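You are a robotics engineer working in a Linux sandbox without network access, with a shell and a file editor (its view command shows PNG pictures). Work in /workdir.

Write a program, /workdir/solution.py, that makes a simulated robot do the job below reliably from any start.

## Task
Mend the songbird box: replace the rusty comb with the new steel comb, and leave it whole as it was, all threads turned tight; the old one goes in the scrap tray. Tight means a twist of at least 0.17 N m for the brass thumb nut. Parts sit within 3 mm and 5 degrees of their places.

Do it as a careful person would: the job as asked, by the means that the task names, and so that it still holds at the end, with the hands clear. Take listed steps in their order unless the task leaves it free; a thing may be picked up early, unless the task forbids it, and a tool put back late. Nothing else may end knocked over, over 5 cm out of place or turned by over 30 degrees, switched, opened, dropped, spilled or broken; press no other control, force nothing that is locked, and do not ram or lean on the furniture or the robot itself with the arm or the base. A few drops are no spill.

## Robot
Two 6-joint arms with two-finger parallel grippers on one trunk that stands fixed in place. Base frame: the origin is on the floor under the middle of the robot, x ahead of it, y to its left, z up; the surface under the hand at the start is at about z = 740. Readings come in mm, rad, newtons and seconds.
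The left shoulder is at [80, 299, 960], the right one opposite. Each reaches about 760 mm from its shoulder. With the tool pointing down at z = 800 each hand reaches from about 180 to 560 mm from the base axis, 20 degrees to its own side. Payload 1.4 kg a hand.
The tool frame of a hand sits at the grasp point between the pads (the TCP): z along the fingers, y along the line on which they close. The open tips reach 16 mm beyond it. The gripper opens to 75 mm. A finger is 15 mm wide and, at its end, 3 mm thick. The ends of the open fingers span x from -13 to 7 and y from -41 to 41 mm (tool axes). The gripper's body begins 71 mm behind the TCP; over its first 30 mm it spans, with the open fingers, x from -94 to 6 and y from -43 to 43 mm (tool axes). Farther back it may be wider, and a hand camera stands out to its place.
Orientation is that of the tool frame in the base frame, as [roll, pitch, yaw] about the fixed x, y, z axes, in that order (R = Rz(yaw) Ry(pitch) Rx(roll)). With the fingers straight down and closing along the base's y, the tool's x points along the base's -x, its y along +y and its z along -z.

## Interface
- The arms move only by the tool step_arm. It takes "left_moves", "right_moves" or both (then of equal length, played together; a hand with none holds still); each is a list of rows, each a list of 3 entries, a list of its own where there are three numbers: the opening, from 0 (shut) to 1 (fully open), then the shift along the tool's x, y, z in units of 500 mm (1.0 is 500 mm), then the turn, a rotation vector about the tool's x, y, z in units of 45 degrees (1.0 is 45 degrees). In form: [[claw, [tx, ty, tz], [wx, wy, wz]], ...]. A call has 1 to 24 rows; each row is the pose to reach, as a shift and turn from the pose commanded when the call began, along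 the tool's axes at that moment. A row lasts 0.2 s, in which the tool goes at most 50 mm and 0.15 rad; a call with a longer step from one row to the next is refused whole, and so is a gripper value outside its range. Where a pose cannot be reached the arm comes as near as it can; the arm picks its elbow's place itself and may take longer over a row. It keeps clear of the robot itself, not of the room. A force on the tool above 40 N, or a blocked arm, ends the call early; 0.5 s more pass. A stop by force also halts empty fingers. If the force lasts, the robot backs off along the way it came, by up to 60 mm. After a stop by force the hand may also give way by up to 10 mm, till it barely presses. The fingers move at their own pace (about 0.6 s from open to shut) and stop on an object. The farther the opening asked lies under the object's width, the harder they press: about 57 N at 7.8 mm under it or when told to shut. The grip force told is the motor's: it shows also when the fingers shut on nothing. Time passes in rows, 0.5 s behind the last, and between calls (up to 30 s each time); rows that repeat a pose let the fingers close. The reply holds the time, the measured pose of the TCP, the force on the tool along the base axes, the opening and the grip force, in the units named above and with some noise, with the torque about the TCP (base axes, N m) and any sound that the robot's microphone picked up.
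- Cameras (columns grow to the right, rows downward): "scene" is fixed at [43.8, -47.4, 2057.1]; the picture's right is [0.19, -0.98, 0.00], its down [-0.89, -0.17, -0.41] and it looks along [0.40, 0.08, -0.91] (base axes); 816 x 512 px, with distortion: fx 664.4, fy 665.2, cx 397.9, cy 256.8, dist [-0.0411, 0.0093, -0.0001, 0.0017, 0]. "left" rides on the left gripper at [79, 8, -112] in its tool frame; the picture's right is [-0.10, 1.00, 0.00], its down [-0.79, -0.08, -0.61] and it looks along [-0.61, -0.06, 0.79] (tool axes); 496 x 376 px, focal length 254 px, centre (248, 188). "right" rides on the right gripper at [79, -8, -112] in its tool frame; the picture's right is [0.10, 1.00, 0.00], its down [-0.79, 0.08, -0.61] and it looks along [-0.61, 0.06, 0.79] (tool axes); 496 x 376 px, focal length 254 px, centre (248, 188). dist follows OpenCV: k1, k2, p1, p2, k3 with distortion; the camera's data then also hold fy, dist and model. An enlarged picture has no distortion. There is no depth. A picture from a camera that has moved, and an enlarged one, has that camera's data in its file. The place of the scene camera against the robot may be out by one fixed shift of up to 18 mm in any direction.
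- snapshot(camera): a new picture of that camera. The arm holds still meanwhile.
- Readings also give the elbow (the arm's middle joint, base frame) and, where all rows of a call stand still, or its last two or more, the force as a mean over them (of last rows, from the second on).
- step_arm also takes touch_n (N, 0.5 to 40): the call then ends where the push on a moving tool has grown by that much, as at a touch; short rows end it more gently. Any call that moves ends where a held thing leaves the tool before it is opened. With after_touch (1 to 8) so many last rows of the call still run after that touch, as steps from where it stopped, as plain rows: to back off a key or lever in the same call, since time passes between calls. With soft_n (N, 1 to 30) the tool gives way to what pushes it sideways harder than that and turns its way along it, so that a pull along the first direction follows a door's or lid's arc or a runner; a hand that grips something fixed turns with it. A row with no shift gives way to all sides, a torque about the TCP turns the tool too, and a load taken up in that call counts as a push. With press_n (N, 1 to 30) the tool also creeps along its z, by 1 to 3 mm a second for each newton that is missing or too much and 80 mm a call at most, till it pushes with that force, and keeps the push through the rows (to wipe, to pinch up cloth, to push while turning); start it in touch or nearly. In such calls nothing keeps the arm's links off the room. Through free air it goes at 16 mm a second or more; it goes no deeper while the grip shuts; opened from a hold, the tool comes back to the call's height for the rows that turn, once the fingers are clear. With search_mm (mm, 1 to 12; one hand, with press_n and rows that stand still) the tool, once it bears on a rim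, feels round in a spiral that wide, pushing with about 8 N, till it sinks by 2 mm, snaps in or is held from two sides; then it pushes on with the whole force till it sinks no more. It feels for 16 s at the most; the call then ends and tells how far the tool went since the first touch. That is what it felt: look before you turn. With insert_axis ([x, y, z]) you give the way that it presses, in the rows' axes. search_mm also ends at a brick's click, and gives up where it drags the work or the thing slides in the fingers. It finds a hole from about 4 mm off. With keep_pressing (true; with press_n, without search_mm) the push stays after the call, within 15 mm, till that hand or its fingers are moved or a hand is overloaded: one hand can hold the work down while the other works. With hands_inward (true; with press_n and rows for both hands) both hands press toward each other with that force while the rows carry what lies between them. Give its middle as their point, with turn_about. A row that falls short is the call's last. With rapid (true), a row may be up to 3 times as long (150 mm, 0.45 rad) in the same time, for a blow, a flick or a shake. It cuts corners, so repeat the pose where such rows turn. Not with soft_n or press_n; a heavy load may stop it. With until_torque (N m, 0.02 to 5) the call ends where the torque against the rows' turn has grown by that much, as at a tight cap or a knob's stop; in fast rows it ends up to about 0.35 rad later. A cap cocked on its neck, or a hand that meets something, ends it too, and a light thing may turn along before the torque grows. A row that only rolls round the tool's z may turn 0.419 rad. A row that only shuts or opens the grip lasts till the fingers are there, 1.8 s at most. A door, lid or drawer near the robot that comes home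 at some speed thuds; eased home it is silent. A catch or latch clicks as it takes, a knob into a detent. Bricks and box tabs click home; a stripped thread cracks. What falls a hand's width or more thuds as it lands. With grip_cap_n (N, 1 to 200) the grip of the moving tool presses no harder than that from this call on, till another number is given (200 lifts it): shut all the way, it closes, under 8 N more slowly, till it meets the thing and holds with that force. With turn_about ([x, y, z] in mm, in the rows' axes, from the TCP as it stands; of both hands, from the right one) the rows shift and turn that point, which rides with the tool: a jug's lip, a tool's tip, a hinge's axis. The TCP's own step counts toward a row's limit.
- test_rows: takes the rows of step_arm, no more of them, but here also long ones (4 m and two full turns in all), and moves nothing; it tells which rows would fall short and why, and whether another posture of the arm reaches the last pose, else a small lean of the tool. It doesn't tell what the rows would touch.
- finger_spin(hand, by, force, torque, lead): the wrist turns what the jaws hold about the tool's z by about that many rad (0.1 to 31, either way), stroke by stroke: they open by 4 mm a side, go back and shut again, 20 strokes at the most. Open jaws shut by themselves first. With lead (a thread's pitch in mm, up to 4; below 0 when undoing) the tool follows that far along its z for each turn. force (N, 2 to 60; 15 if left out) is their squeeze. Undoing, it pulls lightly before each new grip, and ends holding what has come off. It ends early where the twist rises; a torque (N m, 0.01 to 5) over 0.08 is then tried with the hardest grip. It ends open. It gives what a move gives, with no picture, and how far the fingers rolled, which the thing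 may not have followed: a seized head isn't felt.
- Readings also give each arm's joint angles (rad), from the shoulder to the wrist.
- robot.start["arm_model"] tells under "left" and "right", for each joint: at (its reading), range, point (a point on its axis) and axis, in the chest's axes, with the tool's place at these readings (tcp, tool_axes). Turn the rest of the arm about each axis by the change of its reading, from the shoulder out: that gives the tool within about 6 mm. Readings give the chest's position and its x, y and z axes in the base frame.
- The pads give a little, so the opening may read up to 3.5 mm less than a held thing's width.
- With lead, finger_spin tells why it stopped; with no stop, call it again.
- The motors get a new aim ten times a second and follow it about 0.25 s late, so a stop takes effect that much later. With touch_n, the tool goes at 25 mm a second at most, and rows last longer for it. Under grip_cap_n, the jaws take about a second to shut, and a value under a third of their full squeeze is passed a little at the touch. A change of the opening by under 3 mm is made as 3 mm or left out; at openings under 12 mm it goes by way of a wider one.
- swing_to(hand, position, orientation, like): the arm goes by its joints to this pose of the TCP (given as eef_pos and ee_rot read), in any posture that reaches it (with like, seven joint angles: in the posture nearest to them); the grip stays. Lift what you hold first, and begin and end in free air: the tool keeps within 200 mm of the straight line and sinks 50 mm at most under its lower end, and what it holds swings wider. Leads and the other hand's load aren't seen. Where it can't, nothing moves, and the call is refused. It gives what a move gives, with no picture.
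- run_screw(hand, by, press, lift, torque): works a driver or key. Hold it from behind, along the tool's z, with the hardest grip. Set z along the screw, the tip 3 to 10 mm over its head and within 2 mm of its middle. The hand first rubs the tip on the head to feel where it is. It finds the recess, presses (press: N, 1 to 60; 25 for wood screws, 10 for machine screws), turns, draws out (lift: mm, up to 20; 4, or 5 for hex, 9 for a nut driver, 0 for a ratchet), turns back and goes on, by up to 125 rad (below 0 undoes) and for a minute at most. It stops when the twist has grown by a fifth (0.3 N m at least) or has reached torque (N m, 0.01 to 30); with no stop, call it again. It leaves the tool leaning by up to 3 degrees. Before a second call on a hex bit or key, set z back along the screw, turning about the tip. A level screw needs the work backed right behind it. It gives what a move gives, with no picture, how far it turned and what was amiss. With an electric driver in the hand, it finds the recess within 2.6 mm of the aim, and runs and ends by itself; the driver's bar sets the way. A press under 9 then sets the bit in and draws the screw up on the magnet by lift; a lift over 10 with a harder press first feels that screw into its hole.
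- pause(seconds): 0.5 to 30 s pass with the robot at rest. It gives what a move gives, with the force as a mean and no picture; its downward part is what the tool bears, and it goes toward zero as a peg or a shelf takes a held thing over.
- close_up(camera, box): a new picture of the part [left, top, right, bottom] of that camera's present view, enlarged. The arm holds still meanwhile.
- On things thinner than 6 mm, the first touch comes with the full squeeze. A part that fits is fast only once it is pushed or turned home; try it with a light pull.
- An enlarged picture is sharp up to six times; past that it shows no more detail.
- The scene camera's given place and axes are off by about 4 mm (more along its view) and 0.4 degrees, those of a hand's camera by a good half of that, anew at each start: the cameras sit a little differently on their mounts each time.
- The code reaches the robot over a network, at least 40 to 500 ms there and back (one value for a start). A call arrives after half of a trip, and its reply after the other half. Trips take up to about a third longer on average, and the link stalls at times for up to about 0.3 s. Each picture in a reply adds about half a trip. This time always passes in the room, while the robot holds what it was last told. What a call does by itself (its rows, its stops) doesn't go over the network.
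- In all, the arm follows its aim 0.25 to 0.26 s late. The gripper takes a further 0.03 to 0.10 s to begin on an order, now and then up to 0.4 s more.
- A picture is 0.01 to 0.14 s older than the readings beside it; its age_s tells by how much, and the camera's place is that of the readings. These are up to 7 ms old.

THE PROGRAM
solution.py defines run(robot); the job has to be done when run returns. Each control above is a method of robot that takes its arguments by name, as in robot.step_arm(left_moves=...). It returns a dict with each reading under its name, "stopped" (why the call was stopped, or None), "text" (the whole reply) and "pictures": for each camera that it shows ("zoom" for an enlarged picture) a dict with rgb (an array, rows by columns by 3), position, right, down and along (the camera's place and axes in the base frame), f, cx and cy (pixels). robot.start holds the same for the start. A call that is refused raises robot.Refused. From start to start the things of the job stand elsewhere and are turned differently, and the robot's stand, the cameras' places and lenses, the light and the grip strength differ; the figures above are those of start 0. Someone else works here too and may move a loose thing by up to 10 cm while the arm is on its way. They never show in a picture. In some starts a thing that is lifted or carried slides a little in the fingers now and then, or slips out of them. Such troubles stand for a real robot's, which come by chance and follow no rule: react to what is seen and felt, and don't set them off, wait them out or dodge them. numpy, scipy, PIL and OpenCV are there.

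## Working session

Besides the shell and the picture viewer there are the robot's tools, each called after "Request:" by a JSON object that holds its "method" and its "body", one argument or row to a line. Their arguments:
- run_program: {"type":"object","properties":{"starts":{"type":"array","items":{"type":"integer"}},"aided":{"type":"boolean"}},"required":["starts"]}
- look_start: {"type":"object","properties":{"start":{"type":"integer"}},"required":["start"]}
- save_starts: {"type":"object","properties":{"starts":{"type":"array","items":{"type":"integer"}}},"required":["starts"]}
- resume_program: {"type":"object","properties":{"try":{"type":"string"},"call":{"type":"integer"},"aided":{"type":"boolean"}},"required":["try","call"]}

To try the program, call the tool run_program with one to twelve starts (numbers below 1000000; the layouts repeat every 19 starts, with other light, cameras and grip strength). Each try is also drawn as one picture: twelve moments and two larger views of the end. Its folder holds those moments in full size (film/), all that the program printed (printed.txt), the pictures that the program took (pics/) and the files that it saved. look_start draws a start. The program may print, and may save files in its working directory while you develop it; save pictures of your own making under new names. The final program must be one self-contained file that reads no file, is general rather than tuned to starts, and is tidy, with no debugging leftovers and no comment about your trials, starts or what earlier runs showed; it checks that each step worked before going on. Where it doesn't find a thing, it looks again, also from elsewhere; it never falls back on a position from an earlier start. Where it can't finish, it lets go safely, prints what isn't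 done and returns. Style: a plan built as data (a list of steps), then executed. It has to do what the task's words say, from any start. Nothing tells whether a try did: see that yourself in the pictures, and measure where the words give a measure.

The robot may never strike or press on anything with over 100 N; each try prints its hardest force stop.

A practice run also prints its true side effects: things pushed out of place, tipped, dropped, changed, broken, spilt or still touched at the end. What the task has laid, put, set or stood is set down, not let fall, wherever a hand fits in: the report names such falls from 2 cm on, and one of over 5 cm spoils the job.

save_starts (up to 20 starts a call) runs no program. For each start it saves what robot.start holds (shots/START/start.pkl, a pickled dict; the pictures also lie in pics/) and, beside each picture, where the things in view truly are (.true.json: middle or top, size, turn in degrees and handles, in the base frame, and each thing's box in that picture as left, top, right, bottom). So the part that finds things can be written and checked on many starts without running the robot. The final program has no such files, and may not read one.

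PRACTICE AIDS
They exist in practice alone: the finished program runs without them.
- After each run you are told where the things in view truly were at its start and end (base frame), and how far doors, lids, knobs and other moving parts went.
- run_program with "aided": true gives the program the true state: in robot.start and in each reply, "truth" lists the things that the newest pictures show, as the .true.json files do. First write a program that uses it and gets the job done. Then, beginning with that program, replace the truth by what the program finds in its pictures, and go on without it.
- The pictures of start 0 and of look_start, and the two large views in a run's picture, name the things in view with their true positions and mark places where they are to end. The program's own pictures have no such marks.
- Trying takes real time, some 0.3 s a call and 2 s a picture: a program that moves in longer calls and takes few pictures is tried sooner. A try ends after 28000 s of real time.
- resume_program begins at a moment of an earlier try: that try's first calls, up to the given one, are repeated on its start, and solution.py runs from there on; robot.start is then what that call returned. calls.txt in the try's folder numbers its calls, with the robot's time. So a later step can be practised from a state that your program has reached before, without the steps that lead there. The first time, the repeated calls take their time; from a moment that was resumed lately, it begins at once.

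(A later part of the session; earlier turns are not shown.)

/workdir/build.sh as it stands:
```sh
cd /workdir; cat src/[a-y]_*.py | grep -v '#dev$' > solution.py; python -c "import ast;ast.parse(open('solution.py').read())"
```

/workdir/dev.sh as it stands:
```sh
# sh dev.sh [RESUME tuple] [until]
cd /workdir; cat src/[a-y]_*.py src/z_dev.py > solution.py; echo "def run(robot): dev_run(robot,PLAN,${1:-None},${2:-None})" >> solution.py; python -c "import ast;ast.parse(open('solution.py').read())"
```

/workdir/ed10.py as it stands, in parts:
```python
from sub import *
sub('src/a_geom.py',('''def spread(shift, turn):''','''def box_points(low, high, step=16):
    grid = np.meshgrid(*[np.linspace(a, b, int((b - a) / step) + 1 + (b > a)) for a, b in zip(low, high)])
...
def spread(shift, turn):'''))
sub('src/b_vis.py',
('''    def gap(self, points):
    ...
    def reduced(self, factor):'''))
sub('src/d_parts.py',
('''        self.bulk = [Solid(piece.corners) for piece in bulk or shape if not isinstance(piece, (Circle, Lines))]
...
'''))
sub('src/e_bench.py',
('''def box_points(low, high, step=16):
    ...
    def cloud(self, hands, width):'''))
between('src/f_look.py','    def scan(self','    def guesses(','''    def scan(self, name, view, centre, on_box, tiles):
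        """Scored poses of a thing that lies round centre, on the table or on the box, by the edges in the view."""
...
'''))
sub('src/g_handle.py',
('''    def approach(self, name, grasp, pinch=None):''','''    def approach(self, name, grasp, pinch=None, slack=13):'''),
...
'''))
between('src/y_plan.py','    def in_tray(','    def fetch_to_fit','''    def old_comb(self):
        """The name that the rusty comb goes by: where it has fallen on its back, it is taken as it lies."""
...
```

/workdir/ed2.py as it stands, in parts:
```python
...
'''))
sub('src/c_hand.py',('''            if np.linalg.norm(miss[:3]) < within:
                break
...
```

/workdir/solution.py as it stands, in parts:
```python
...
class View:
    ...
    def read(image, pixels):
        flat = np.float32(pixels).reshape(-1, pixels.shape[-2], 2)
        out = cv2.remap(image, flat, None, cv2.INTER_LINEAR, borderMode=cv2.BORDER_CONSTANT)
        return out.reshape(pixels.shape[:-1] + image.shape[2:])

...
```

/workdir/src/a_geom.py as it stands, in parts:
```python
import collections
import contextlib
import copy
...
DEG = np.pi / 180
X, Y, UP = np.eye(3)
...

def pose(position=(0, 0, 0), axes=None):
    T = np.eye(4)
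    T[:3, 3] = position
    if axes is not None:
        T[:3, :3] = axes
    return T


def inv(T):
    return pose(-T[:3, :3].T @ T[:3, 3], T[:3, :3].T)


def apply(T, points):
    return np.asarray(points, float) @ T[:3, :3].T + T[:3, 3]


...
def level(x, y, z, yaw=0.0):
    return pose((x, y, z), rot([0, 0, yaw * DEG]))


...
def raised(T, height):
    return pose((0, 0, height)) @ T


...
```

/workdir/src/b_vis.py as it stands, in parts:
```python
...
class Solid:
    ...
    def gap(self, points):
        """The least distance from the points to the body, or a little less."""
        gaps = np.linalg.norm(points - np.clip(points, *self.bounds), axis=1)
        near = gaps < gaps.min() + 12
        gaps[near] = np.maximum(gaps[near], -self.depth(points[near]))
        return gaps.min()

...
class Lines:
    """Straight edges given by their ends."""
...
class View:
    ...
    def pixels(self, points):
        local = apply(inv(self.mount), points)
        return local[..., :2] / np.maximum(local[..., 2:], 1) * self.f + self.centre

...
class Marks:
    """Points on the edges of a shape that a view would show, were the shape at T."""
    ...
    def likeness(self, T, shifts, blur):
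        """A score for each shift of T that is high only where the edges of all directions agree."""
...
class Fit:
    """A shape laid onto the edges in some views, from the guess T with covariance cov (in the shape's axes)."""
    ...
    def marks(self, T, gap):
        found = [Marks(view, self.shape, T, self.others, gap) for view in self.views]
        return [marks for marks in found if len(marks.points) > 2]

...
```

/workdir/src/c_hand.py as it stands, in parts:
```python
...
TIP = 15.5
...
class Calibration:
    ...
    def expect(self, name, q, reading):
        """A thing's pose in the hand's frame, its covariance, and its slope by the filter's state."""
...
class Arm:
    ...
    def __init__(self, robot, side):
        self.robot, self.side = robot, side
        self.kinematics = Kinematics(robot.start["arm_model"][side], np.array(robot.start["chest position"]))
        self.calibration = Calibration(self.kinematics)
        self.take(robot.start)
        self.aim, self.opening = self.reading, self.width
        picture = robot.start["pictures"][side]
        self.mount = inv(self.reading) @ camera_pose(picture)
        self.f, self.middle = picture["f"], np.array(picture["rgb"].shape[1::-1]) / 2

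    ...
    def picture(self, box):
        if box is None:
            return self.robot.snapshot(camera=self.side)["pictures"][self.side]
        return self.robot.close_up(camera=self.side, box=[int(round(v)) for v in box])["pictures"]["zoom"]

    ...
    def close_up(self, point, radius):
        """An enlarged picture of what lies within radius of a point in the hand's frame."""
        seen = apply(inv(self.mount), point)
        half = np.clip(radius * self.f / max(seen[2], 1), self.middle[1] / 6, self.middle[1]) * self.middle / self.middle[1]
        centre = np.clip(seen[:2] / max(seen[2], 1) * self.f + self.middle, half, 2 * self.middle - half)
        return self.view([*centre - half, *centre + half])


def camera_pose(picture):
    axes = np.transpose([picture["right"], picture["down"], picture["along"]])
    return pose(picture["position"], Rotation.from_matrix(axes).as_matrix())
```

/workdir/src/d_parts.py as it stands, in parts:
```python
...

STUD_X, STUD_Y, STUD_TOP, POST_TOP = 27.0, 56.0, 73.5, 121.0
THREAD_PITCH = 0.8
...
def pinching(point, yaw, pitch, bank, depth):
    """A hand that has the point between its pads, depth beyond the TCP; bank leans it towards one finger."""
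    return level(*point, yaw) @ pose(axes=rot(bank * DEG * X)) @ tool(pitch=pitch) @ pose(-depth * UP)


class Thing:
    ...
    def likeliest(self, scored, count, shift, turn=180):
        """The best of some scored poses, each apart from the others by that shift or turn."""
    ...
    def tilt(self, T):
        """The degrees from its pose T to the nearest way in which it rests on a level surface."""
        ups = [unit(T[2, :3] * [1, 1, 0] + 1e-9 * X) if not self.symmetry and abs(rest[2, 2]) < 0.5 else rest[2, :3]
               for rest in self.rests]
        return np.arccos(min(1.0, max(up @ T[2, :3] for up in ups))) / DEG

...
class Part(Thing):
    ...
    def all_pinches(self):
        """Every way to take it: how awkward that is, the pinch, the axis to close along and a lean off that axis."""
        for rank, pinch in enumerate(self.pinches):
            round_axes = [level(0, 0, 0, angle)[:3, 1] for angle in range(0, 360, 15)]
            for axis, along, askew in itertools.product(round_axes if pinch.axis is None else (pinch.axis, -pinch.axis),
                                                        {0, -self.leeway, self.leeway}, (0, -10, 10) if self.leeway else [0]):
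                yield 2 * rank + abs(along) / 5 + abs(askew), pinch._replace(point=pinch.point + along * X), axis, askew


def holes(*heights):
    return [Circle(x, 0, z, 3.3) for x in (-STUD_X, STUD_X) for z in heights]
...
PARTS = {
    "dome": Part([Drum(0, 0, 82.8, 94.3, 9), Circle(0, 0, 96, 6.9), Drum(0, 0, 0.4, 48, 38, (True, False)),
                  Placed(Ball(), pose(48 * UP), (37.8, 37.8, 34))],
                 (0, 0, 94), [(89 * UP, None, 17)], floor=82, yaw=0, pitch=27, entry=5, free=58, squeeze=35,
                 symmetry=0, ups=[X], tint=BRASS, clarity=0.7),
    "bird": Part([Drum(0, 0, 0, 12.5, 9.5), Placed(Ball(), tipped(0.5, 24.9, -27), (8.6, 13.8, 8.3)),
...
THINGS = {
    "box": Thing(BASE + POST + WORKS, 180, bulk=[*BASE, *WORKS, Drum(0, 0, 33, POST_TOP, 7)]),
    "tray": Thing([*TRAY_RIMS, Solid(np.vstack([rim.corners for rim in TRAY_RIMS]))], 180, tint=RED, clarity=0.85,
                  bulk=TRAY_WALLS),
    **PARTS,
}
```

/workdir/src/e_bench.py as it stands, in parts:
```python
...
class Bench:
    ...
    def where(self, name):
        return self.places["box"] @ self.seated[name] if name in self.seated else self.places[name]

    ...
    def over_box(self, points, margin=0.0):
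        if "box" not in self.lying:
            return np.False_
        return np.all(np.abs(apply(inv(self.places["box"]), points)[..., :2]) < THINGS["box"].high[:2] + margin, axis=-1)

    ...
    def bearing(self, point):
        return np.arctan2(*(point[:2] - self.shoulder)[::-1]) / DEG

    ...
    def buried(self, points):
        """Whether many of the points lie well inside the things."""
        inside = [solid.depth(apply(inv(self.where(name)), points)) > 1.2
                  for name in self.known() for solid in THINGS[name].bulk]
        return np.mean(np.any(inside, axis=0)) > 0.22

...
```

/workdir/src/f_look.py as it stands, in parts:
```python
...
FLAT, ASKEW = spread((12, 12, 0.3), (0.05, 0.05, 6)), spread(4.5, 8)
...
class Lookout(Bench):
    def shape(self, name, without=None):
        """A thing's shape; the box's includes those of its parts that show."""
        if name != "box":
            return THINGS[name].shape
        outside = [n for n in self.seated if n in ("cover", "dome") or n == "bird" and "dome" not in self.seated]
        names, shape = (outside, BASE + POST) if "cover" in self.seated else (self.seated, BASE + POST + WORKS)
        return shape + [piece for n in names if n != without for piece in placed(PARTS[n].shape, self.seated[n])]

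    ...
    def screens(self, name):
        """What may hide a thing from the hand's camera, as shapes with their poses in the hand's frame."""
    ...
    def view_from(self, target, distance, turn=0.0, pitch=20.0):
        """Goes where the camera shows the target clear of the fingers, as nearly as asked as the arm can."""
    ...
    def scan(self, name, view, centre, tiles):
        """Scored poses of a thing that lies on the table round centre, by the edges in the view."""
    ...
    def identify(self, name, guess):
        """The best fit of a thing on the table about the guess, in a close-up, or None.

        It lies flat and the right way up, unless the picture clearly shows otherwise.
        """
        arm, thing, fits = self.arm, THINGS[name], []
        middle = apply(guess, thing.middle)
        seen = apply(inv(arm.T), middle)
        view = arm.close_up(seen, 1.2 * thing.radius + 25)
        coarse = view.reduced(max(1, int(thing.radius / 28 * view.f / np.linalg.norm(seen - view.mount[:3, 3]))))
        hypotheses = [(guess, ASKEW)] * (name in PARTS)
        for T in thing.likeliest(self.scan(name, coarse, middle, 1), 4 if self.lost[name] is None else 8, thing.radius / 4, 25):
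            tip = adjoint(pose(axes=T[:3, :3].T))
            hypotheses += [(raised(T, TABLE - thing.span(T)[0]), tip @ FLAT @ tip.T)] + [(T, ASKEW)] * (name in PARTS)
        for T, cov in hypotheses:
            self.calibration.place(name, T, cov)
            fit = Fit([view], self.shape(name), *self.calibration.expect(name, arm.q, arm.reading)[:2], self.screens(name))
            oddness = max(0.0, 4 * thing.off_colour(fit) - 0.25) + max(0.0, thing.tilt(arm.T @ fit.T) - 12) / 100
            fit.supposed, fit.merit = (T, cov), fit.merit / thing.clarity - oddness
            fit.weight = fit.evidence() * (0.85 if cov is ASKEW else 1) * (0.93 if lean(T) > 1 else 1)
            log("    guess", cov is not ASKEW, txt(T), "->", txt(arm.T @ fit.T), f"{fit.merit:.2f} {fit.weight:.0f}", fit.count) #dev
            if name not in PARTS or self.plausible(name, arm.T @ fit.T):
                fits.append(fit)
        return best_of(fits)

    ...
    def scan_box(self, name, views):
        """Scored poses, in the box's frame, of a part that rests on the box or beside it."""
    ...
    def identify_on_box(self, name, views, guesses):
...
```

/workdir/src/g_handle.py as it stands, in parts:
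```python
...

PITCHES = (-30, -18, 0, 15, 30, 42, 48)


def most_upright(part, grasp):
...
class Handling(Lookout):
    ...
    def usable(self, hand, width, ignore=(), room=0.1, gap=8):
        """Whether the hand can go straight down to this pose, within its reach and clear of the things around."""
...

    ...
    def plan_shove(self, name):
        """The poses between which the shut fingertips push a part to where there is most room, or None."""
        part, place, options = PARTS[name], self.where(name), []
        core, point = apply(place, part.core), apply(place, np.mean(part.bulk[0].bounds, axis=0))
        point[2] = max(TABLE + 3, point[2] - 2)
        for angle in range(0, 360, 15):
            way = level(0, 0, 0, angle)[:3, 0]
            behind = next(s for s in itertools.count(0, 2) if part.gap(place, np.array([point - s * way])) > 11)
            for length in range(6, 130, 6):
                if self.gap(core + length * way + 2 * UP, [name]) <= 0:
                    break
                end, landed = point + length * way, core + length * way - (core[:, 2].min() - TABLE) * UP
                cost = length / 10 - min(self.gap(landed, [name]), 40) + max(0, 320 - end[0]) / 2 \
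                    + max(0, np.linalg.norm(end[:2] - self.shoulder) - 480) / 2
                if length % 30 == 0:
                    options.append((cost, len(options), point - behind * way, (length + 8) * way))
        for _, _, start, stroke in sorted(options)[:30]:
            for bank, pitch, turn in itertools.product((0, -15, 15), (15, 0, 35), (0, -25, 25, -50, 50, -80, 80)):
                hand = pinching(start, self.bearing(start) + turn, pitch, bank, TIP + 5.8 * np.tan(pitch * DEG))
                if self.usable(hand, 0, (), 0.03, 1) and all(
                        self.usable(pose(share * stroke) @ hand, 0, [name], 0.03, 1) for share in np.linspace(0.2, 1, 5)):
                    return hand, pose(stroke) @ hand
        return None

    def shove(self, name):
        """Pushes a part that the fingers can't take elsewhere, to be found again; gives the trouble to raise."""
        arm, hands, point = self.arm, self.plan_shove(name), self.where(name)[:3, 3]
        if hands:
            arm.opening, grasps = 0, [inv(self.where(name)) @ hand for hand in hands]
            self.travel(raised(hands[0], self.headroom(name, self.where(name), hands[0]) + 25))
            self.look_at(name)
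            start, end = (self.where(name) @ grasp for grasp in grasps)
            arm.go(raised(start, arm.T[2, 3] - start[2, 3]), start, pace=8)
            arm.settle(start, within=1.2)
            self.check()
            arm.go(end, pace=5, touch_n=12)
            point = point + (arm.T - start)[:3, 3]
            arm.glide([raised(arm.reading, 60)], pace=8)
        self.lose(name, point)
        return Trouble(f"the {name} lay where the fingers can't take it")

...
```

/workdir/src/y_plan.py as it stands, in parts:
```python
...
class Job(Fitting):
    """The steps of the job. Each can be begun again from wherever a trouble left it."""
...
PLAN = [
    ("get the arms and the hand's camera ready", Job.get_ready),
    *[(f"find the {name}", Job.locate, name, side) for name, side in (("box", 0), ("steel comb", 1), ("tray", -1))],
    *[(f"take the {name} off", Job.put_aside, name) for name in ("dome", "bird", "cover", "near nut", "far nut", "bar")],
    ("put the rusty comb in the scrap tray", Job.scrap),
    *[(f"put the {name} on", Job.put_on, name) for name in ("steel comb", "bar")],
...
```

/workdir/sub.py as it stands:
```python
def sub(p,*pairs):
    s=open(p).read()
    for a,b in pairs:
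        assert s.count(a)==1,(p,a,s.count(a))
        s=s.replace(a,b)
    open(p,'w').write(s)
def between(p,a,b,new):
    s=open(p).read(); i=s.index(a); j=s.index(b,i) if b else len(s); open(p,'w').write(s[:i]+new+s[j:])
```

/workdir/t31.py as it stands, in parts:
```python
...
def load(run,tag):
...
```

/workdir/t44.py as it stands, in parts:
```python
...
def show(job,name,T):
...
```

```bash
cd /workdir && python - <<'E'
from sub import *
sub('src/g_handle.py',
("""            for bank, pitch, turn in itertools.product((0, -15, 15), (15, 0, 35), (0, -25, 25, -50, 50, -80, 80)):
                hand = pinching(start, self.bearing(start) + turn, pitch, bank, TIP + 5.8 * np.tan(pitch * DEG))
""","""            for lift, bank, pitch, turn in itertools.product((0, 2.5), (0, -15, 15), (15, 0, 35), (0, -30, 30, -60, 60)):
                hand = pinching(start + lift * UP, self.bearing(start) + turn, pitch, bank, TIP + 5.8 * np.tan(pitch * DEG))
"""))
E
sh dev.sh "('035_start14','12')" 13; cat > t47.py <<'E'
from t44 import *
j=load('035_start14','12')
T=j.where('bar'); 
for h in (-1,0,1):
    j=load('035_start14','12'); show(j,'bar',raised(T,h))
E
timeout 400 python t47.py; (timeout 900 python t26.py > o1.txt 2>&1 &) ; sleep 5; grep -n "== step 12 " runs/035_start14/dbg.txt; head -3 runs/035_start14/calls.txt
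```

```text
bar (535,226,781,0|7) buried False plaus True
  right None 3s
  shove ['(581,230,802,-98|159)p15 b-15 f-8', '(453,230,802,-98|159)p15 b-15 f-8'] 1s
bar (535,226,782,0|7) buried False plaus True
  right None 3s
  shove ['(581,230,803,-98|159)p15 b-15 f-8', '(453,230,803,-98|159)p15 b-15 f-8'] 1s
bar (535,226,783,0|7) buried False plaus True
  right None 3s
  shove ['(581,230,802,-98|159)p15 b-15 f-8', '(453,230,802,-98|159)p15 b-15 f-8'] 0s
31:== step 12 at call 470 real 67s cpu 28s: put the bar on
1 2.0 s step_arm
2 5.1 s step_arm
3 6.5 s step_arm
```

```bash
cd /workdir && sh dev.sh "('033_start14','12r456')" 13
```

```text
(no output)
```

Request:
{"method": "resume_program", "body": {
  "try": "033_start14",
  "call": 456
}}

```text
start 14: the program ran to its end; ended at 926 s after 127 calls; force stops 0; side effects: none; picture: runs/036_start14/film.png
truly, at the start (base frame, mm): songbird box middle [530.0, 190.0, 800.0], turned -90.0 degrees; steel comb middle [595.0, 500.0, 752.0], turned -114.0 degrees; walnut cover middle [530.0, 190.0, 808.0], turned -90.0 degrees; clear dome middle [530.0, 190.0, 882.0], turned -90.0 degrees; yellow bird middle [530.0, 194.0, 871.0], turned -90.0 degrees; scrap tray top [607.0, 1.0, 744.0], turned -90.0 degrees; scrap tray middle [607.0, 1.0, 751.0], turned -90.0 degrees
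truly, at the end (base frame, mm): songbird box middle [530.0, 190.0, 800.0], turned -90.0 degrees; steel comb middle [529.0, 236.0, 787.0], turned -90.0 degrees; clamp bar middle [529.0, 246.0, 798.0], turned 90.0 degrees; walnut cover middle [434.0, 416.0, 782.0], turned -72.0 degrees; clear dome middle [362.0, 146.0, 788.0], turned -116.0 degrees; brass thumb nut middle [463.0, 28.0, 747.0], turned -74.0 degrees; brass thumb nut middle [363.0, 27.0, 747.0], turned -112.0 degrees; yellow bird middle [392.0, 266.0, 760.0], turned -5.0 degrees; rusty comb middle [605.0, 0.0, 750.0], turned -118.0 degrees; scrap tray top [607.0, 1.0, 744.0], turned -90.0 degrees; spares board middle [615.0, 448.0, 746.0], turned -76.0 degrees; scrap tray middle [607.0, 1.0, 751.0], turned -90.0 degrees; songbird leaflet middle [810.0, 193.0, 873.0], turned -93.0 degrees
put the bar on: the bar lay where the fingers can't take it
put the bar on: the bar lay where the fingers can't take it
done
```

```bash
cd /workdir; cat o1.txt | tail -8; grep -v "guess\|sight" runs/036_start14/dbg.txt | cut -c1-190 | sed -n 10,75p
```

```text
bird 18 ok 18 [0.52 0.61 0.66 0.72]
cover 18 ok 18 [0.53 0.61 0.67 0.72]
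near nut 16 ok 16 [0.51 0.62 0.68 0.79]
far nut 18 ok 17 [0.56 0.62 0.67 0.8 ]
    026_start135 0.68 (346,-33,740,-4|0) (348,-33,757,89|180) False
bar 18 ok 18 [0.58 0.61 0.68 0.76]
steel comb 16 ok 15 [0.54 0.62 0.71 0.78]
    025_start125 0.66 (636,393,745,-169|18) (636,392,758,-171|163) False
#469 8r  t=722 p=[484.0, 220.2, 880.5] F=[-1.0, -0.1, 1.1] Tz=0.01 w=0.0 
== step 12 at call 470 real 93s cpu 35s: put the bar on
  righting_grasp -> None 3.4s
  plan_shove -> ['(581,230,803,-98|159)', '(453,230,803,-98|159)'] 1.0s
#471 19r  t=732 p=[572.4, 228.7, 836.9] F=[-0.9, -0.6, 0.4] Tz=0.02 w=0.0 
    grain 0.020 of 2
#474 7r  t=734 p=[572.4, 229.5, 807.9] F=[-0.9, 0.8, 0.3] Tz=0.01 w=0.0 
#475 2r  t=735 p=[572.4, 229.8, 804.1] F=[-3.4, 0.0, 1.0] Tz=-0.01 w=0.0 
#476 24r {'touch_n': 12} t=736 p=[569.6, 230.0, 800.9] F=[-1.3, -0.1, -1.2] Tz=0.03 w=0.0 stopped in row 3 (left hand): the force on the tool changed by as much as was asked; the commanded p
#477 9r  t=739 p=[566.2, 229.9, 855.2] F=[0.3, -0.5, -0.6] Tz=0.0 w=0.0 
!! TROUBLE put the bar on the bar lay where the fingers can't take it 
== step 12r477 at call 477 real 118s cpu 40s: recover
#478 3r  t=740 p=[564.1, 229.9, 853.2] F=[-9.1, 0.0, -1.4] Tz=0.01 w=0.0 
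#479 3r  t=741 p=[563.7, 229.7, 853.5] F=[-2.6, -0.1, -0.4] Tz=-0.01 w=28.0 
#480 9r  t=744 p=[561.1, 230.1, 908.9] F=[7.8, -0.2, 0.0] Tz=0.04 w=28.0 
#481 20r  t=748 p=[497.5, 267.5, 880.4] F=[1.8, -0.1, -1.1] Tz=0.02 w=28.0 
    gauge bar share 0.67 n 365 [ -2.18  -0.11 -10.81  -5.04  -0.52   0.04]
#484 12r  t=753 p=[493.7, 280.7, 960.0] F=[-4.8, -0.4, -2.0] Tz=0.0 w=0.0 
#486 12r  t=756 p=[464.3, 216.7, 972.6] F=[1.2, -0.4, 0.1] Tz=0.0 w=0.0 
#488 12r  t=760 p=[445.6, 144.0, 953.7] F=[2.9, -0.5, 0.7] Tz=-0.02 w=0.0 
#490 8r  t=792 p=[479.9, 217.6, 881.7] F=[2.5, -0.4, 1.4] Tz=0.0 w=0.0 
  righting_grasp -> None 3.5s
  plan_shove -> ['(576,235,803,-68|145)', '(448,235,803,-68|145)'] 0.8s
#492 17r  t=801 p=[566.3, 231.5, 832.8] F=[-0.5, -0.1, 0.8] Tz=0.0 w=0.0 
#494 6r  t=803 p=[566.6, 233.1, 805.5] F=[7.1, 0.0, -1.1] Tz=0.02 w=0.0 
#495 2r  t=804 p=[565.9, 233.2, 802.8] F=[-3.9, -0.8, 0.7] Tz=-0.01 w=0.0 
#496 2r  t=805 p=[566.1, 233.8, 801.2] F=[-2.3, -0.3, 0.1] Tz=0.03 w=0.0 
#497 2r  t=806 p=[567.4, 234.1, 800.9] F=[0.0, 0.4, 0.6] Tz=0.04 w=0.0 
#498 2r  t=807 p=[567.4, 234.1, 800.9] F=[1.6, 0.3, 0.4] Tz=0.06 w=0.0 
#499 2r  t=808 p=[567.4, 234.2, 801.0] F=[2.7, -0.7, 0.0] Tz=0.01 w=0.0 
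#500 24r {'touch_n': 12} t=813 p=[447.5, 233.2, 801.6] F=[1.9, 0.9, -1.1] Tz=-0.01 w=0.0 
#501 3r {'touch_n': 12} t=814 p=[439.4, 231.8, 800.4] F=[1.8, 0.8, 0.2] Tz=-0.01 w=0.0 
#502 9r  t=817 p=[438.3, 231.4, 858.3] F=[1.0, 0.6, -1.5] Tz=0.03 w=0.0 
!! TROUBLE put the bar on the bar lay where the fingers can't take it 
== step 12r502 at call 502 real 254s cpu 79s: recover
#503 2r  t=818 p=[438.3, 231.4, 858.1] F=[1.6, 0.5, -0.7] Tz=-0.06 w=0.0 
#504 3r  t=819 p=[437.9, 231.4, 858.0] F=[-0.7, -0.2, -0.3] Tz=-0.03 w=28.0 
#505 9r  t=822 p=[436.5, 230.4, 914.6] F=[0.2, -0.4, -0.2] Tz=-0.05 w=28.0 
#506 12r  t=824 p=[315.3, 254.1, 970.9] F=[2.6, 0.3, 1.2] Tz=-0.01 w=0.0 
#514 4r  t=842 p=[277.9, 256.7, 966.8] F=[2.1, 0.0, 1.5] Tz=-0.01 w=0.0 
#522 11r  t=860 p=[406.2, 221.0, 845.7] F=[0.0, -0.3, 0.6] Tz=-0.01 w=0.0 
#524 7r  t=864 p=[442.8, 223.5, 818.4] F=[-1.0, 0.2, 1.5] Tz=-0.01 w=28.0 
    grain 0.022 of 2
#527 5r  t=866 p=[443.6, 223.1, 787.9] F=[-0.4, 0.4, 0.5] Tz=0.01 w=28.0 
    grain 0.024 of 2
#530 5r  t=868 p=[442.9, 222.9, 765.6] F=[-0.8, -1.2, 0.4] Tz=0.0 w=28.0 
    grain 0.023 of 3
#534 2r  t=870 p=[442.5, 223.5, 764.2] F=[-0.8, 0.7, 0.8] Tz=0.02 w=28.0 
#535 3r  t=871 p=[442.6, 223.8, 764.2] F=[-1.1, 0.2, 0.4] Tz=0.01 w=15.4 
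#536 6r  t=873 p=[437.0, 224.2, 771.2] F=[-0.1, 0.5, -2.7] Tz=0.01 w=15.4 
#537 4r  t=874 p=[436.9, 223.8, 779.6] F=[0.9, 0.2, -2.3] Tz=0.04 w=15.4 
#538 2r  t=875 p=[436.8, 223.5, 784.0] F=[1.5, -0.1, -2.4] Tz=0.01 w=15.4 
    grain 0.025 of 2
  inspect bar fit16 pic[38] share=0.77 n=253 d=[  2.17  -0.23   4.63  -1.53 -12.84  -0.15]
  parking -> (370,-60,740,-49|0) hand -49 0.3s
#541 24r  t=881 p=[378.2, -36.2, 874.1] F=[-4.5, 4.6, -2.3] Tz=0.01 w=15.4 
#542 6r  t=883 p=[356.8, -53.5, 779.7] F=[-4.3, 4.6, -0.6] Tz=0.01 w=15.4 
  inspect bar fit17 pic[39] share=0.75 n=249 d=[ 0.02 -0.11  0.31 -0.04 -0.06 -0.21]
#544 3r  t=884 p=[357.2, -53.3, 762.6] F=[-3.6, 3.3, -0.7] Tz=0.02 w=15.4 
#545 6r  t=886 p=[358.0, -54.4, 757.7] F=[-0.4, 0.3, 2.3] Tz=-0.01 w=15.4 
  lower [] -> 1.5792309218445553
#546 3r  t=887 p=[357.0, -54.8, 758.0] F=[1.4, -1.6, 0.2] Tz=0.02 w=15.4 
#547 3r  t=888 p=[358.0, -55.3, 758.8] F=[-1.8, 2.1, 0.6] Tz=0.0 w=26.2 
#548 5r  t=890 p=[356.9, -54.8, 779.1] F=[0.4, 0.7, -0.3] Tz=-0.04 w=26.2 
#550 12r  t=893 p=[352.9, -53.3, 797.9] F=[0.1, -0.6, -0.2] Tz=-0.01 w=26.2 
#552 4r  t=895 p=[355.9, -56.5, 772.9] F=[-0.2, -0.3, 0.3] Tz=0.01 w=26.2 
```

```bash
cd /workdir && sed -i 's/arm.go(end, pace=5, touch_n=12)/arm.go(end, pace=5, touch_n=16)/' src/g_handle.py && sh build.sh && awk 'length>120{print FILENAME": "FNR": "length": "$0}' solution.py; python -m pyflakes solution.py 2>&1 | head; python - <<'E'
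import ast,re,collections
s=open('solution.py').read(); t=ast.parse(s)
words=collections.Counter(re.findall(r'[A-Za-z_]\w*',s))
for n in ast.walk(t):
    if isinstance(n,(ast.FunctionDef,ast.ClassDef)) and words[n.name]<2: print('unused def',n.name)
    if isinstance(n,ast.Name) and isinstance(n.ctx,ast.Store) and words[n.id]<2: print('unused name',n.id,n.lineno)
    if isinstance(n,ast.Attribute) and isinstance(n.ctx,ast.Store) and words[n.attr]<2: print('unused attr',n.attr,n.lineno)
    if isinstance(n,ast.FunctionDef):
        body=ast.get_source_segment(s,n)
        w=collections.Counter(re.findall(r'[A-Za-z_]\w*',body))
        for a in n.args.args:
            if w[a.arg]<2 and a.arg!='self': print('unused arg',n.name,a.arg)
        for m in ast.walk(n):
            if isinstance(m,ast.Name) and isinstance(m.ctx,ast.Store) and w[m.id]<2 and m.id!='_': print('unused local',n.name,m.id)
for w in ('log','txt','traceback','SIX','pickle','open'): print(w,len(re.findall(r'(?<![\w.])'+w+r'\b[(.]',s)))
E
wc -l solution.py; grep -n "#" solution.py | grep -v -- "-----"
```

```text
solution.py: 430: 122:             cells = np.unique(marks.view.pixels(apply(self.T, marks.points)) // 5, axis=0, return_inverse=True)[1].ravel()
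solution.py: 517: 121:         self.tool = pose(np.add(model["tcp"], chest), Rotation.from_matrix(np.transpose(model["tool_axes"])).as_matrix())
solution.py: 739: 124:         half = np.clip(radius * self.f / max(seen[2], 1), self.middle[1] / 6, self.middle[1]) * self.middle / self.middle[1]
solution.py: 771: 126: TRAY_RIMS = [Lines(*[[(13 - a, y, z), (a - 13, y, z)] for y in (-b, b)], *[[(x, 13 - b, z), (x, b - 13, z)] for x in (-a, a)])
solution.py: 876: 126:                                                         {0, -self.leeway, self.leeway}, (0, -10, 10) if self.leeway else [0]):
solution.py: 986: 121:         return np.all(np.abs(apply(inv(self.places["box"]), points)[..., :2]) < THINGS["box"].high[:2] + margin, axis=-1)
solution.py: 1148: 123:         views = views or [arm.view() if part.radius > 60 else arm.close_up(apply(self.hold, part.middle), part.radius + 8)]
solution.py: 1217: 122:         return lowest > -7 and not self.buried(core) and (self.gap(core) < 10 or lowest < 14 and PARTS[name].tilt(T) < 30)
solution.py: 1230: 128:         for T in thing.likeliest(self.scan(name, coarse, middle, 1), 4 if self.lost[name] is None else 8, thing.radius / 4, 25):
solution.py: 1235: 123:             fit = Fit([view], self.shape(name), *self.calibration.expect(name, arm.q, arm.reading)[:2], self.screens(name))
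solution.py: 1249: 125:             there = self.view_from(middle, 190 + 1.1 * THINGS[name].radius, turn=25 if middle[1] < self.shoulder[1] else -25)
solution.py: 1298: 123:                 value = sum(Marks(view, part.shape, T, (), 2.5 * size, whole=True).likeness(T, shifts, round(2 * size) / 2)
solution.py: 1316: 126:         fit = views and self.identify_on_box(name, views, part.likeliest(self.scan_box(name, views), 14, part.radius / 4, 25))
solution.py: 1343: 125:         box_turn = last is not None and name in PARTS and (1 if self.over_box(last) else 2 if self.over_box(last, 60) else 4)
solution.py: 1485: 121:         for (awkward, pinch, axis, askew), pitch, depth in itertools.product(part.all_pinches(), PITCHES, (8, 12, 14.5)):
solution.py: 1520: 121:             for lift, bank, pitch, turn in itertools.product((0, 2.5), (0, -15, 15), (15, 0, 35), (0, -30, 30, -60, 60)):
solution.py: 1521: 124:                 hand = pinching(start + lift * UP, self.bearing(start) + turn, pitch, bank, TIP + 5.8 * np.tan(pitch * DEG))
solution.py: 1523: 122:                         self.usable(pose(share * stroke) @ hand, 0, [name], 0.03, 1) for share in np.linspace(0.2, 1, 5)):
solution.py: 2046: 121:     *[(f"take the {name} off", Job.put_aside, name) for name in ("dome", "bird", "cover", "near nut", "far nut", "bar")],
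python3.13: No module named pyflakes
unused arg edges eye
unused arg edges step
unused arg edges eye
unused arg hides eye
unused arg edges eye
unused arg hides eye
unused name STUD_TOP 760
log 0
txt 0
traceback 0
SIX 0
pickle 0
open 1
2076 solution.py
750:# Every frame has its origin under the middle of the thing. On the box, the label faces -x and the studs stand at +y.
762:TIGHT, TIGHT_ENOUGH = 0.29, 0.21  # N m: the 0.17 asked for, with room for the error of the reading
763:DOWN = 2.0  # a nut that stands less high over its seat may be bearing on the bar
764:SUNK = 2.5  # one that comes tight this far under its seat is upside down
765:LOOSE = 4.0  # one that stands higher may have left the thread
781:# A way to take a part: the point between the pads, the axis they close along (None: any across z) and their reading.
1074:SURE, LIKELY = 0.52, 0.45  # merits of a fit to a thing that is sought
1075:SHOWS = 0.3  # share of its edges that a thing shows where it is expected
1678:        self.amiss = set()  # nuts that are on their studs the wrong way
```

```bash
cd /workdir && grep -n "open[(.]" solution.py; cp -r src old/src_ctx11a; python - <<'E'
from sub import *
sub('src/a_geom.py',("import collections\n",'''"""Replaces the rusty comb of a songbird box with the steel one.

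The left hand does the work. It finds each thing by laying a model of its edges onto the pictures of its own camera,
and the same fits keep track of how far the hand truly is from its readings. The job is the list PLAN at the end.
"""

import collections
'''))
sub('src/b_vis.py',
("""            cells = np.unique(marks.view.pixels(apply(self.T, marks.points)) // 5, axis=0, return_inverse=True)[1].ravel()
""","""            pixels = marks.view.pixels(apply(self.T, marks.points))
            cells = np.unique(pixels // 5, axis=0, return_inverse=True)[1].ravel()
"""))
sub('src/c_hand.py',
("""        self.tool = pose(np.add(model["tcp"], chest), Rotation.from_matrix(np.transpose(model["tool_axes"])).as_matrix())
""","""        self.tool = pose(np.add(model["tcp"], chest), frame(*model["tool_axes"]))
"""),
("""        seen = apply(inv(self.mount), point)
        half = np.clip(radius * self.f / max(seen[2], 1), self.middle[1] / 6, self.middle[1]) * self.middle / self.middle[1]
        centre = np.clip(seen[:2] / max(seen[2], 1) * self.f + self.middle, half, 2 * self.middle - half)
""","""        seen = apply(inv(self.mount), point)
        scale = self.f / max(seen[2], 1)
        half = np.clip(radius * scale / self.middle[1], 1 / 6, 1) * self.middle
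        centre = np.clip(seen[:2] * scale + self.middle, half, 2 * self.middle - half)
"""),
("""def camera_pose(picture):
    axes = np.transpose([picture["right"], picture["down"], picture["along"]])
    return pose(picture["position"], Rotation.from_matrix(axes).as_matrix())


""",""),
("""        self.mount = inv(self.reading) @ camera_pose(picture)
""","""        camera = pose(picture["position"], frame(picture["right"], picture["down"], picture["along"]))
        self.mount = inv(self.reading) @ camera
"""))
sub('src/a_geom.py',("def pose(position","""def frame(x, y, z):
    \"\"\"The rotation nearest to the one with these axes.\"\"\"
    return Rotation.from_matrix(np.transpose([x, y, z])).as_matrix()


def pose(position"""))
sub('src/d_parts.py',
("STUD_X, STUD_Y, STUD_TOP, POST_TOP = 27.0, 56.0, 73.5, 121.0","STUD_X, STUD_Y, POST_TOP = 27.0, 56.0, 121.0"),
("""TRAY_RIMS = [Lines(*[[(13 - a, y, z), (a - 13, y, z)] for y in (-b, b)], *[[(x, 13 - b, z), (x, b - 13, z)] for x in (-a, a)])
""","""TRAY_RIMS = [Lines(*[[(13 - a, y, z), (a - 13, y, z)] for y in (-b, b)],
                   *[[(x, 13 - b, z), (x, b - 13, z)] for x in (-a, a)])
"""),
("""        for rank, pinch in enumerate(self.pinches):
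            round_axes = [level(0, 0, 0, angle)[:3, 1] for angle in range(0, 360, 15)]
            for axis, along, askew in itertools.product(round_axes if pinch.axis is None else (pinch.axis, -pinch.axis),
                                                        {0, -self.leeway, self.leeway}, (0, -10, 10) if self.leeway else [0]):
                yield 2 * rank + abs(along) / 5 + abs(askew), pinch._replace(point=pinch.point + along * X), axis, askew
""","""        round_axes = [level(0, 0, 0, angle)[:3, 1] for angle in range(0, 360, 15)]
        shifts, leans = {0, -self.leeway, self.leeway}, (0, -10, 10) if self.leeway else [0]
        for rank, pinch in enumerate(self.pinches):
            axes = round_axes if pinch.axis is None else (pinch.axis, -pinch.axis)
            for axis, along, askew in itertools.product(axes, shifts, leans):
                yield 2 * rank + abs(along) / 5 + abs(askew), pinch._replace(point=pinch.point + along * X), axis, askew
"""))
sub('src/e_bench.py',
("""        return np.all(np.abs(apply(inv(self.places["box"]), points)[..., :2]) < THINGS["box"].high[:2] + margin, axis=-1)
""","""        local = apply(inv(self.places["box"]), points)
        return np.all(np.abs(local[..., :2]) < THINGS["box"].high[:2] + margin, axis=-1)
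"""))
sub('src/f_look.py',
("""        views = views or [arm.view() if part.radius > 60 else arm.close_up(apply(self.hold, part.middle), part.radius + 8)]
""","""        if views is None:
            views = [arm.view() if part.radius > 60 else arm.close_up(apply(self.hold, part.middle), part.radius + 8)]
"""),
("""        return lowest > -7 and not self.buried(core) and (self.gap(core) < 10 or lowest < 14 and PARTS[name].tilt(T) < 30)
""","""        borne = self.gap(core) < 10 or lowest < 14 and PARTS[name].tilt(T) < 30
        return borne and lowest > -7 and not self.buried(core)
"""),
("""        hypotheses = [(guess, ASKEW)] * (name in PARTS)
        for T in thing.likeliest(self.scan(name, coarse, middle, 1), 4 if self.lost[name] is None else 8, thing.radius / 4, 25):
""","""        hypotheses, count = [(guess, ASKEW)] * (name in PARTS), 4 if self.lost[name] is None else 8
        for T in thing.likeliest(self.scan(name, coarse, middle, 1), count, thing.radius / 4, 25):
"""),
("""            fit = Fit([view], self.shape(name), *self.calibration.expect(name, arm.q, arm.reading)[:2], self.screens(name))
""","""            expected = self.calibration.expect(name, arm.q, arm.reading)[:2]
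            fit = Fit([view], self.shape(name), *expected, self.screens(name))
"""),
("""            there = self.view_from(middle, 190 + 1.1 * THINGS[name].radius, turn=25 if middle[1] < self.shoulder[1] else -25)
""","""            turn = 25 if middle[1] < self.shoulder[1] else -25
            there = self.view_from(middle, 190 + 1.1 * THINGS[name].radius, turn)
"""),
("""                value = sum(Marks(view, part.shape, T, (), 2.5 * size, whole=True).likeness(T, shifts, round(2 * size) / 2)
                            for view, size in zip(views, pixels))
""","""                value = sum(Marks(view, part.shape, T, (), 2.5 * size, whole=True)
                            .likeness(T, shifts, round(2 * size) / 2) for view, size in zip(views, pixels))
"""),
("""        fit = views and self.identify_on_box(name, views, part.likeliest(self.scan_box(name, views), 14, part.radius / 4, 25))
""","""        guesses = views and part.likeliest(self.scan_box(name, views), 14, part.radius / 4, 25)
        fit = self.identify_on_box(name, views, guesses)
"""),
("""        box_turn = last is not None and name in PARTS and (1 if self.over_box(last) else 2 if self.over_box(last, 60) else 4)
""","""        box_turn = None
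        if last is not None and name in PARTS:
            box_turn = 1 if self.over_box(last) else 2 if self.over_box(last, 60) else 4
"""))
sub('src/g_handle.py',
("""        for (awkward, pinch, axis, askew), pitch, depth in itertools.product(part.all_pinches(), PITCHES, (8, 12, 14.5)):
""","""        for (awkward, pinch, axis, askew), pitch, depth in itertools.product(part.all_pinches(), PITCHES, DEPTHS):
"""),
("PITCHES = (-30, -18, 0, 15, 30, 42, 48)\n","PITCHES = (-30, -18, 0, 15, 30, 42, 48)\nDEPTHS = (8, 12, 14.5)\n"),
("""        for _, _, start, stroke in sorted(options)[:30]:
            for lift, bank, pitch, turn in itertools.product((0, 2.5), (0, -15, 15), (15, 0, 35), (0, -30, 30, -60, 60)):
                hand = pinching(start + lift * UP, self.bearing(start) + turn, pitch, bank, TIP + 5.8 * np.tan(pitch * DEG))
                if self.usable(hand, 0, (), 0.03, 1) and all(
                        self.usable(pose(share * stroke) @ hand, 0, [name], 0.03, 1) for share in np.linspace(0.2, 1, 5)):
                    return hand, pose(stroke) @ hand
""","""        for (_, _, start, stroke), lift, bank, pitch, turn in itertools.product(
                sorted(options)[:30], (0, 2.5), (0, -15, 15), (15, 0, 35), (0, -30, 30, -60, 60)):
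            hand = pinching(start + lift * UP, self.bearing(start) + turn, pitch, bank, TIP + 5.8 * np.tan(pitch * DEG))
            if all(self.usable(pose(share * stroke) @ hand, 0, [name] if share else (), 0.03, 1)
                   for share in np.linspace(0, 1, 6)):
                return hand, pose(stroke) @ hand
"""))
sub('src/y_plan.py',
("""    *[(f"take the {name} off", Job.put_aside, name) for name in ("dome", "bird", "cover", "near nut", "far nut", "bar")],
""","""    *[(f"take the {name} off", Job.put_aside, name) for name in ("dome", "bird", "cover")],
    *[(f"unscrew the {name}", Job.put_aside, name) for name in ("near nut", "far nut")],
    ("take the bar off", Job.put_aside, "bar"),
"""))
E
sh build.sh; awk 'length>120{print FILENAME": "FNR": "length": "$0}' solution.py; grep -n "camera_pose\|STUD_TOP" src/*.py t4[4-7].py t26.py t31.py dv.py e10.py; python -c "import solution; print(len(solution.PLAN))"; grep -n -B3 -A3 "^# ------" solution.py | head -120
```

```text
2015:        """Brings the hand straight up out of whatever it was at, with what it holds or else open."""
solution.py: 524: 121:         self.tool = pose(np.add(model["tcp"], chest), Rotation.from_matrix(np.transpose(model["tool_axes"])).as_matrix())
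solution.py: 746: 124:         half = np.clip(radius * self.f / max(seen[2], 1), self.middle[1] / 6, self.middle[1]) * self.middle / self.middle[1]
solution.py: 778: 126: TRAY_RIMS = [Lines(*[[(13 - a, y, z), (a - 13, y, z)] for y in (-b, b)], *[[(x, 13 - b, z), (x, b - 13, z)] for x in (-a, a)])
solution.py: 883: 126:                                                         {0, -self.leeway, self.leeway}, (0, -10, 10) if self.leeway else [0]):
solution.py: 993: 121:         return np.all(np.abs(apply(inv(self.places["box"]), points)[..., :2]) < THINGS["box"].high[:2] + margin, axis=-1)
solution.py: 1155: 123:         views = views or [arm.view() if part.radius > 60 else arm.close_up(apply(self.hold, part.middle), part.radius + 8)]
solution.py: 1224: 122:         return lowest > -7 and not self.buried(core) and (self.gap(core) < 10 or lowest < 14 and PARTS[name].tilt(T) < 30)
solution.py: 1237: 128:         for T in thing.likeliest(self.scan(name, coarse, middle, 1), 4 if self.lost[name] is None else 8, thing.radius / 4, 25):
solution.py: 1242: 123:             fit = Fit([view], self.shape(name), *self.calibration.expect(name, arm.q, arm.reading)[:2], self.screens(name))
solution.py: 1256: 125:             there = self.view_from(middle, 190 + 1.1 * THINGS[name].radius, turn=25 if middle[1] < self.shoulder[1] else -25)
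solution.py: 1305: 123:                 value = sum(Marks(view, part.shape, T, (), 2.5 * size, whole=True).likeness(T, shifts, round(2 * size) / 2)
solution.py: 1323: 126:         fit = views and self.identify_on_box(name, views, part.likeliest(self.scan_box(name, views), 14, part.radius / 4, 25))
solution.py: 1350: 125:         box_turn = last is not None and name in PARTS and (1 if self.over_box(last) else 2 if self.over_box(last, 60) else 4)
solution.py: 1492: 121:         for (awkward, pinch, axis, askew), pitch, depth in itertools.product(part.all_pinches(), PITCHES, (8, 12, 14.5)):
solution.py: 1527: 121:             for lift, bank, pitch, turn in itertools.product((0, 2.5), (0, -15, 15), (15, 0, 35), (0, -30, 30, -60, 60)):
solution.py: 1528: 124:                 hand = pinching(start + lift * UP, self.bearing(start) + turn, pitch, bank, TIP + 5.8 * np.tan(pitch * DEG))
solution.py: 1530: 122:                         self.usable(pose(share * stroke) @ hand, 0, [name], 0.03, 1) for share in np.linspace(0.2, 1, 5)):
solution.py: 2053: 121:     *[(f"take the {name} off", Job.put_aside, name) for name in ("dome", "bird", "cover", "near nut", "far nut", "bar")],
src/c_hand.py:158:        self.mount = inv(self.reading) @ camera_pose(picture)
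src/c_hand.py:266:def camera_pose(picture):
src/d_parts.py:14:STUD_X, STUD_Y, STUD_TOP, POST_TOP = 27.0, 56.0, 73.5, 121.0
19
19-X, Y, UP = np.eye(3)
20-
21-
22:# ---------------------------------------------------------------- poses
23-
24-def rot(vector):
25-    return Rotation.from_rotvec(vector).as_matrix()
--
108-    return A
109-
110-
111:# ---------------------------------------------------------------- shapes
112-
113-def line(a, b, step):
114-    a, b = np.asarray(a, float), np.asarray(b, float)
--
266-        return np.zeros(len(points), bool)
267-
268-
269:# ---------------------------------------------------------------- pictures
270-
271-class View:
272-    """One picture; mount is the camera's pose in the frame that things are located in."""
--
484-        return (hits - 0.25).sum() - 0.5 * away @ self.prior @ away, hits.mean(), len(hits), T, np.linalg.inv(info)
485-
486-
487:# ---------------------------------------------------------------- the arm
488-
489-TABLE = 740.0
490-FULL_OPENING = 75.0
--
753-    return pose(picture["position"], Rotation.from_matrix(axes).as_matrix())
754-
755-
756:# ---------------------------------------------------------------- the box and its parts
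757-# Every frame has its origin under the middle of the thing. On the box, the label faces -x and the studs stand at +y.
758-
759-def tipped(y, z, degrees):
--
937-}
938-
939-
940:# ---------------------------------------------------------------- moving among the things
941-
942-NEAR_EDGE = 200.0
943-REACH = 690.0
--
1071-            raise Trouble(f"the arm was stopped: {arm.stopped}")
1072-
1073-
1074:# ---------------------------------------------------------------- seeing and finding
1075-
1076-OUTLOOKS = [(560, 220, 480), (580, 440, 380), (560, -10, 400), (560, 240, 340), (380, 440, 380), (380, 220, 380),
1077-            (380, 0, 380), (420, 600, 380)]
--
1377-            self.look_at("box")
1378-
1379-
1380:# ---------------------------------------------------------------- taking and setting down
1381-
1382-PITCHES = (-30, -18, 0, 15, 30, 42, 48)
1383-
--
1674-        raise Trouble("the tray is out of reach")
1675-
1676-
1677:# ---------------------------------------------------------------- fitting parts on the box
1678-
1679-ASIDE = [(0, 0), (0, 0), (-1.2, 0), (1.2, 0), (0, -1.2), (0, 1.2), (0, 0), (-2.4, 0), (2.4, 0), (0, -2.4), (0, 2.4)]
1680-
--
1929-        raise Trouble(f"the {name} does not come tight at its seat")
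1930-
1931-
1932:# ---------------------------------------------------------------- the job
1933-
1934-class Job(Fitting):
1935-    """The steps of the job. Each can be begun again from wherever a trouble left it."""Traceback (most recent call last):
  File "<stdin>", line 15, in <module>
  File "/workdir/sub.py", line 4, in sub
    assert s.count(a)==1,(p,a,s.count(a))
           ^^^^^^^^^^^^^
AssertionError: ('src/c_hand.py', 'def camera_pose(picture):\n    axes = np.transpose([picture["right"], picture["down"], picture["along"]])\n    return pose(picture["position"], Rotation.from_matrix(axes).as_matrix())\n\n\n', 0)
```

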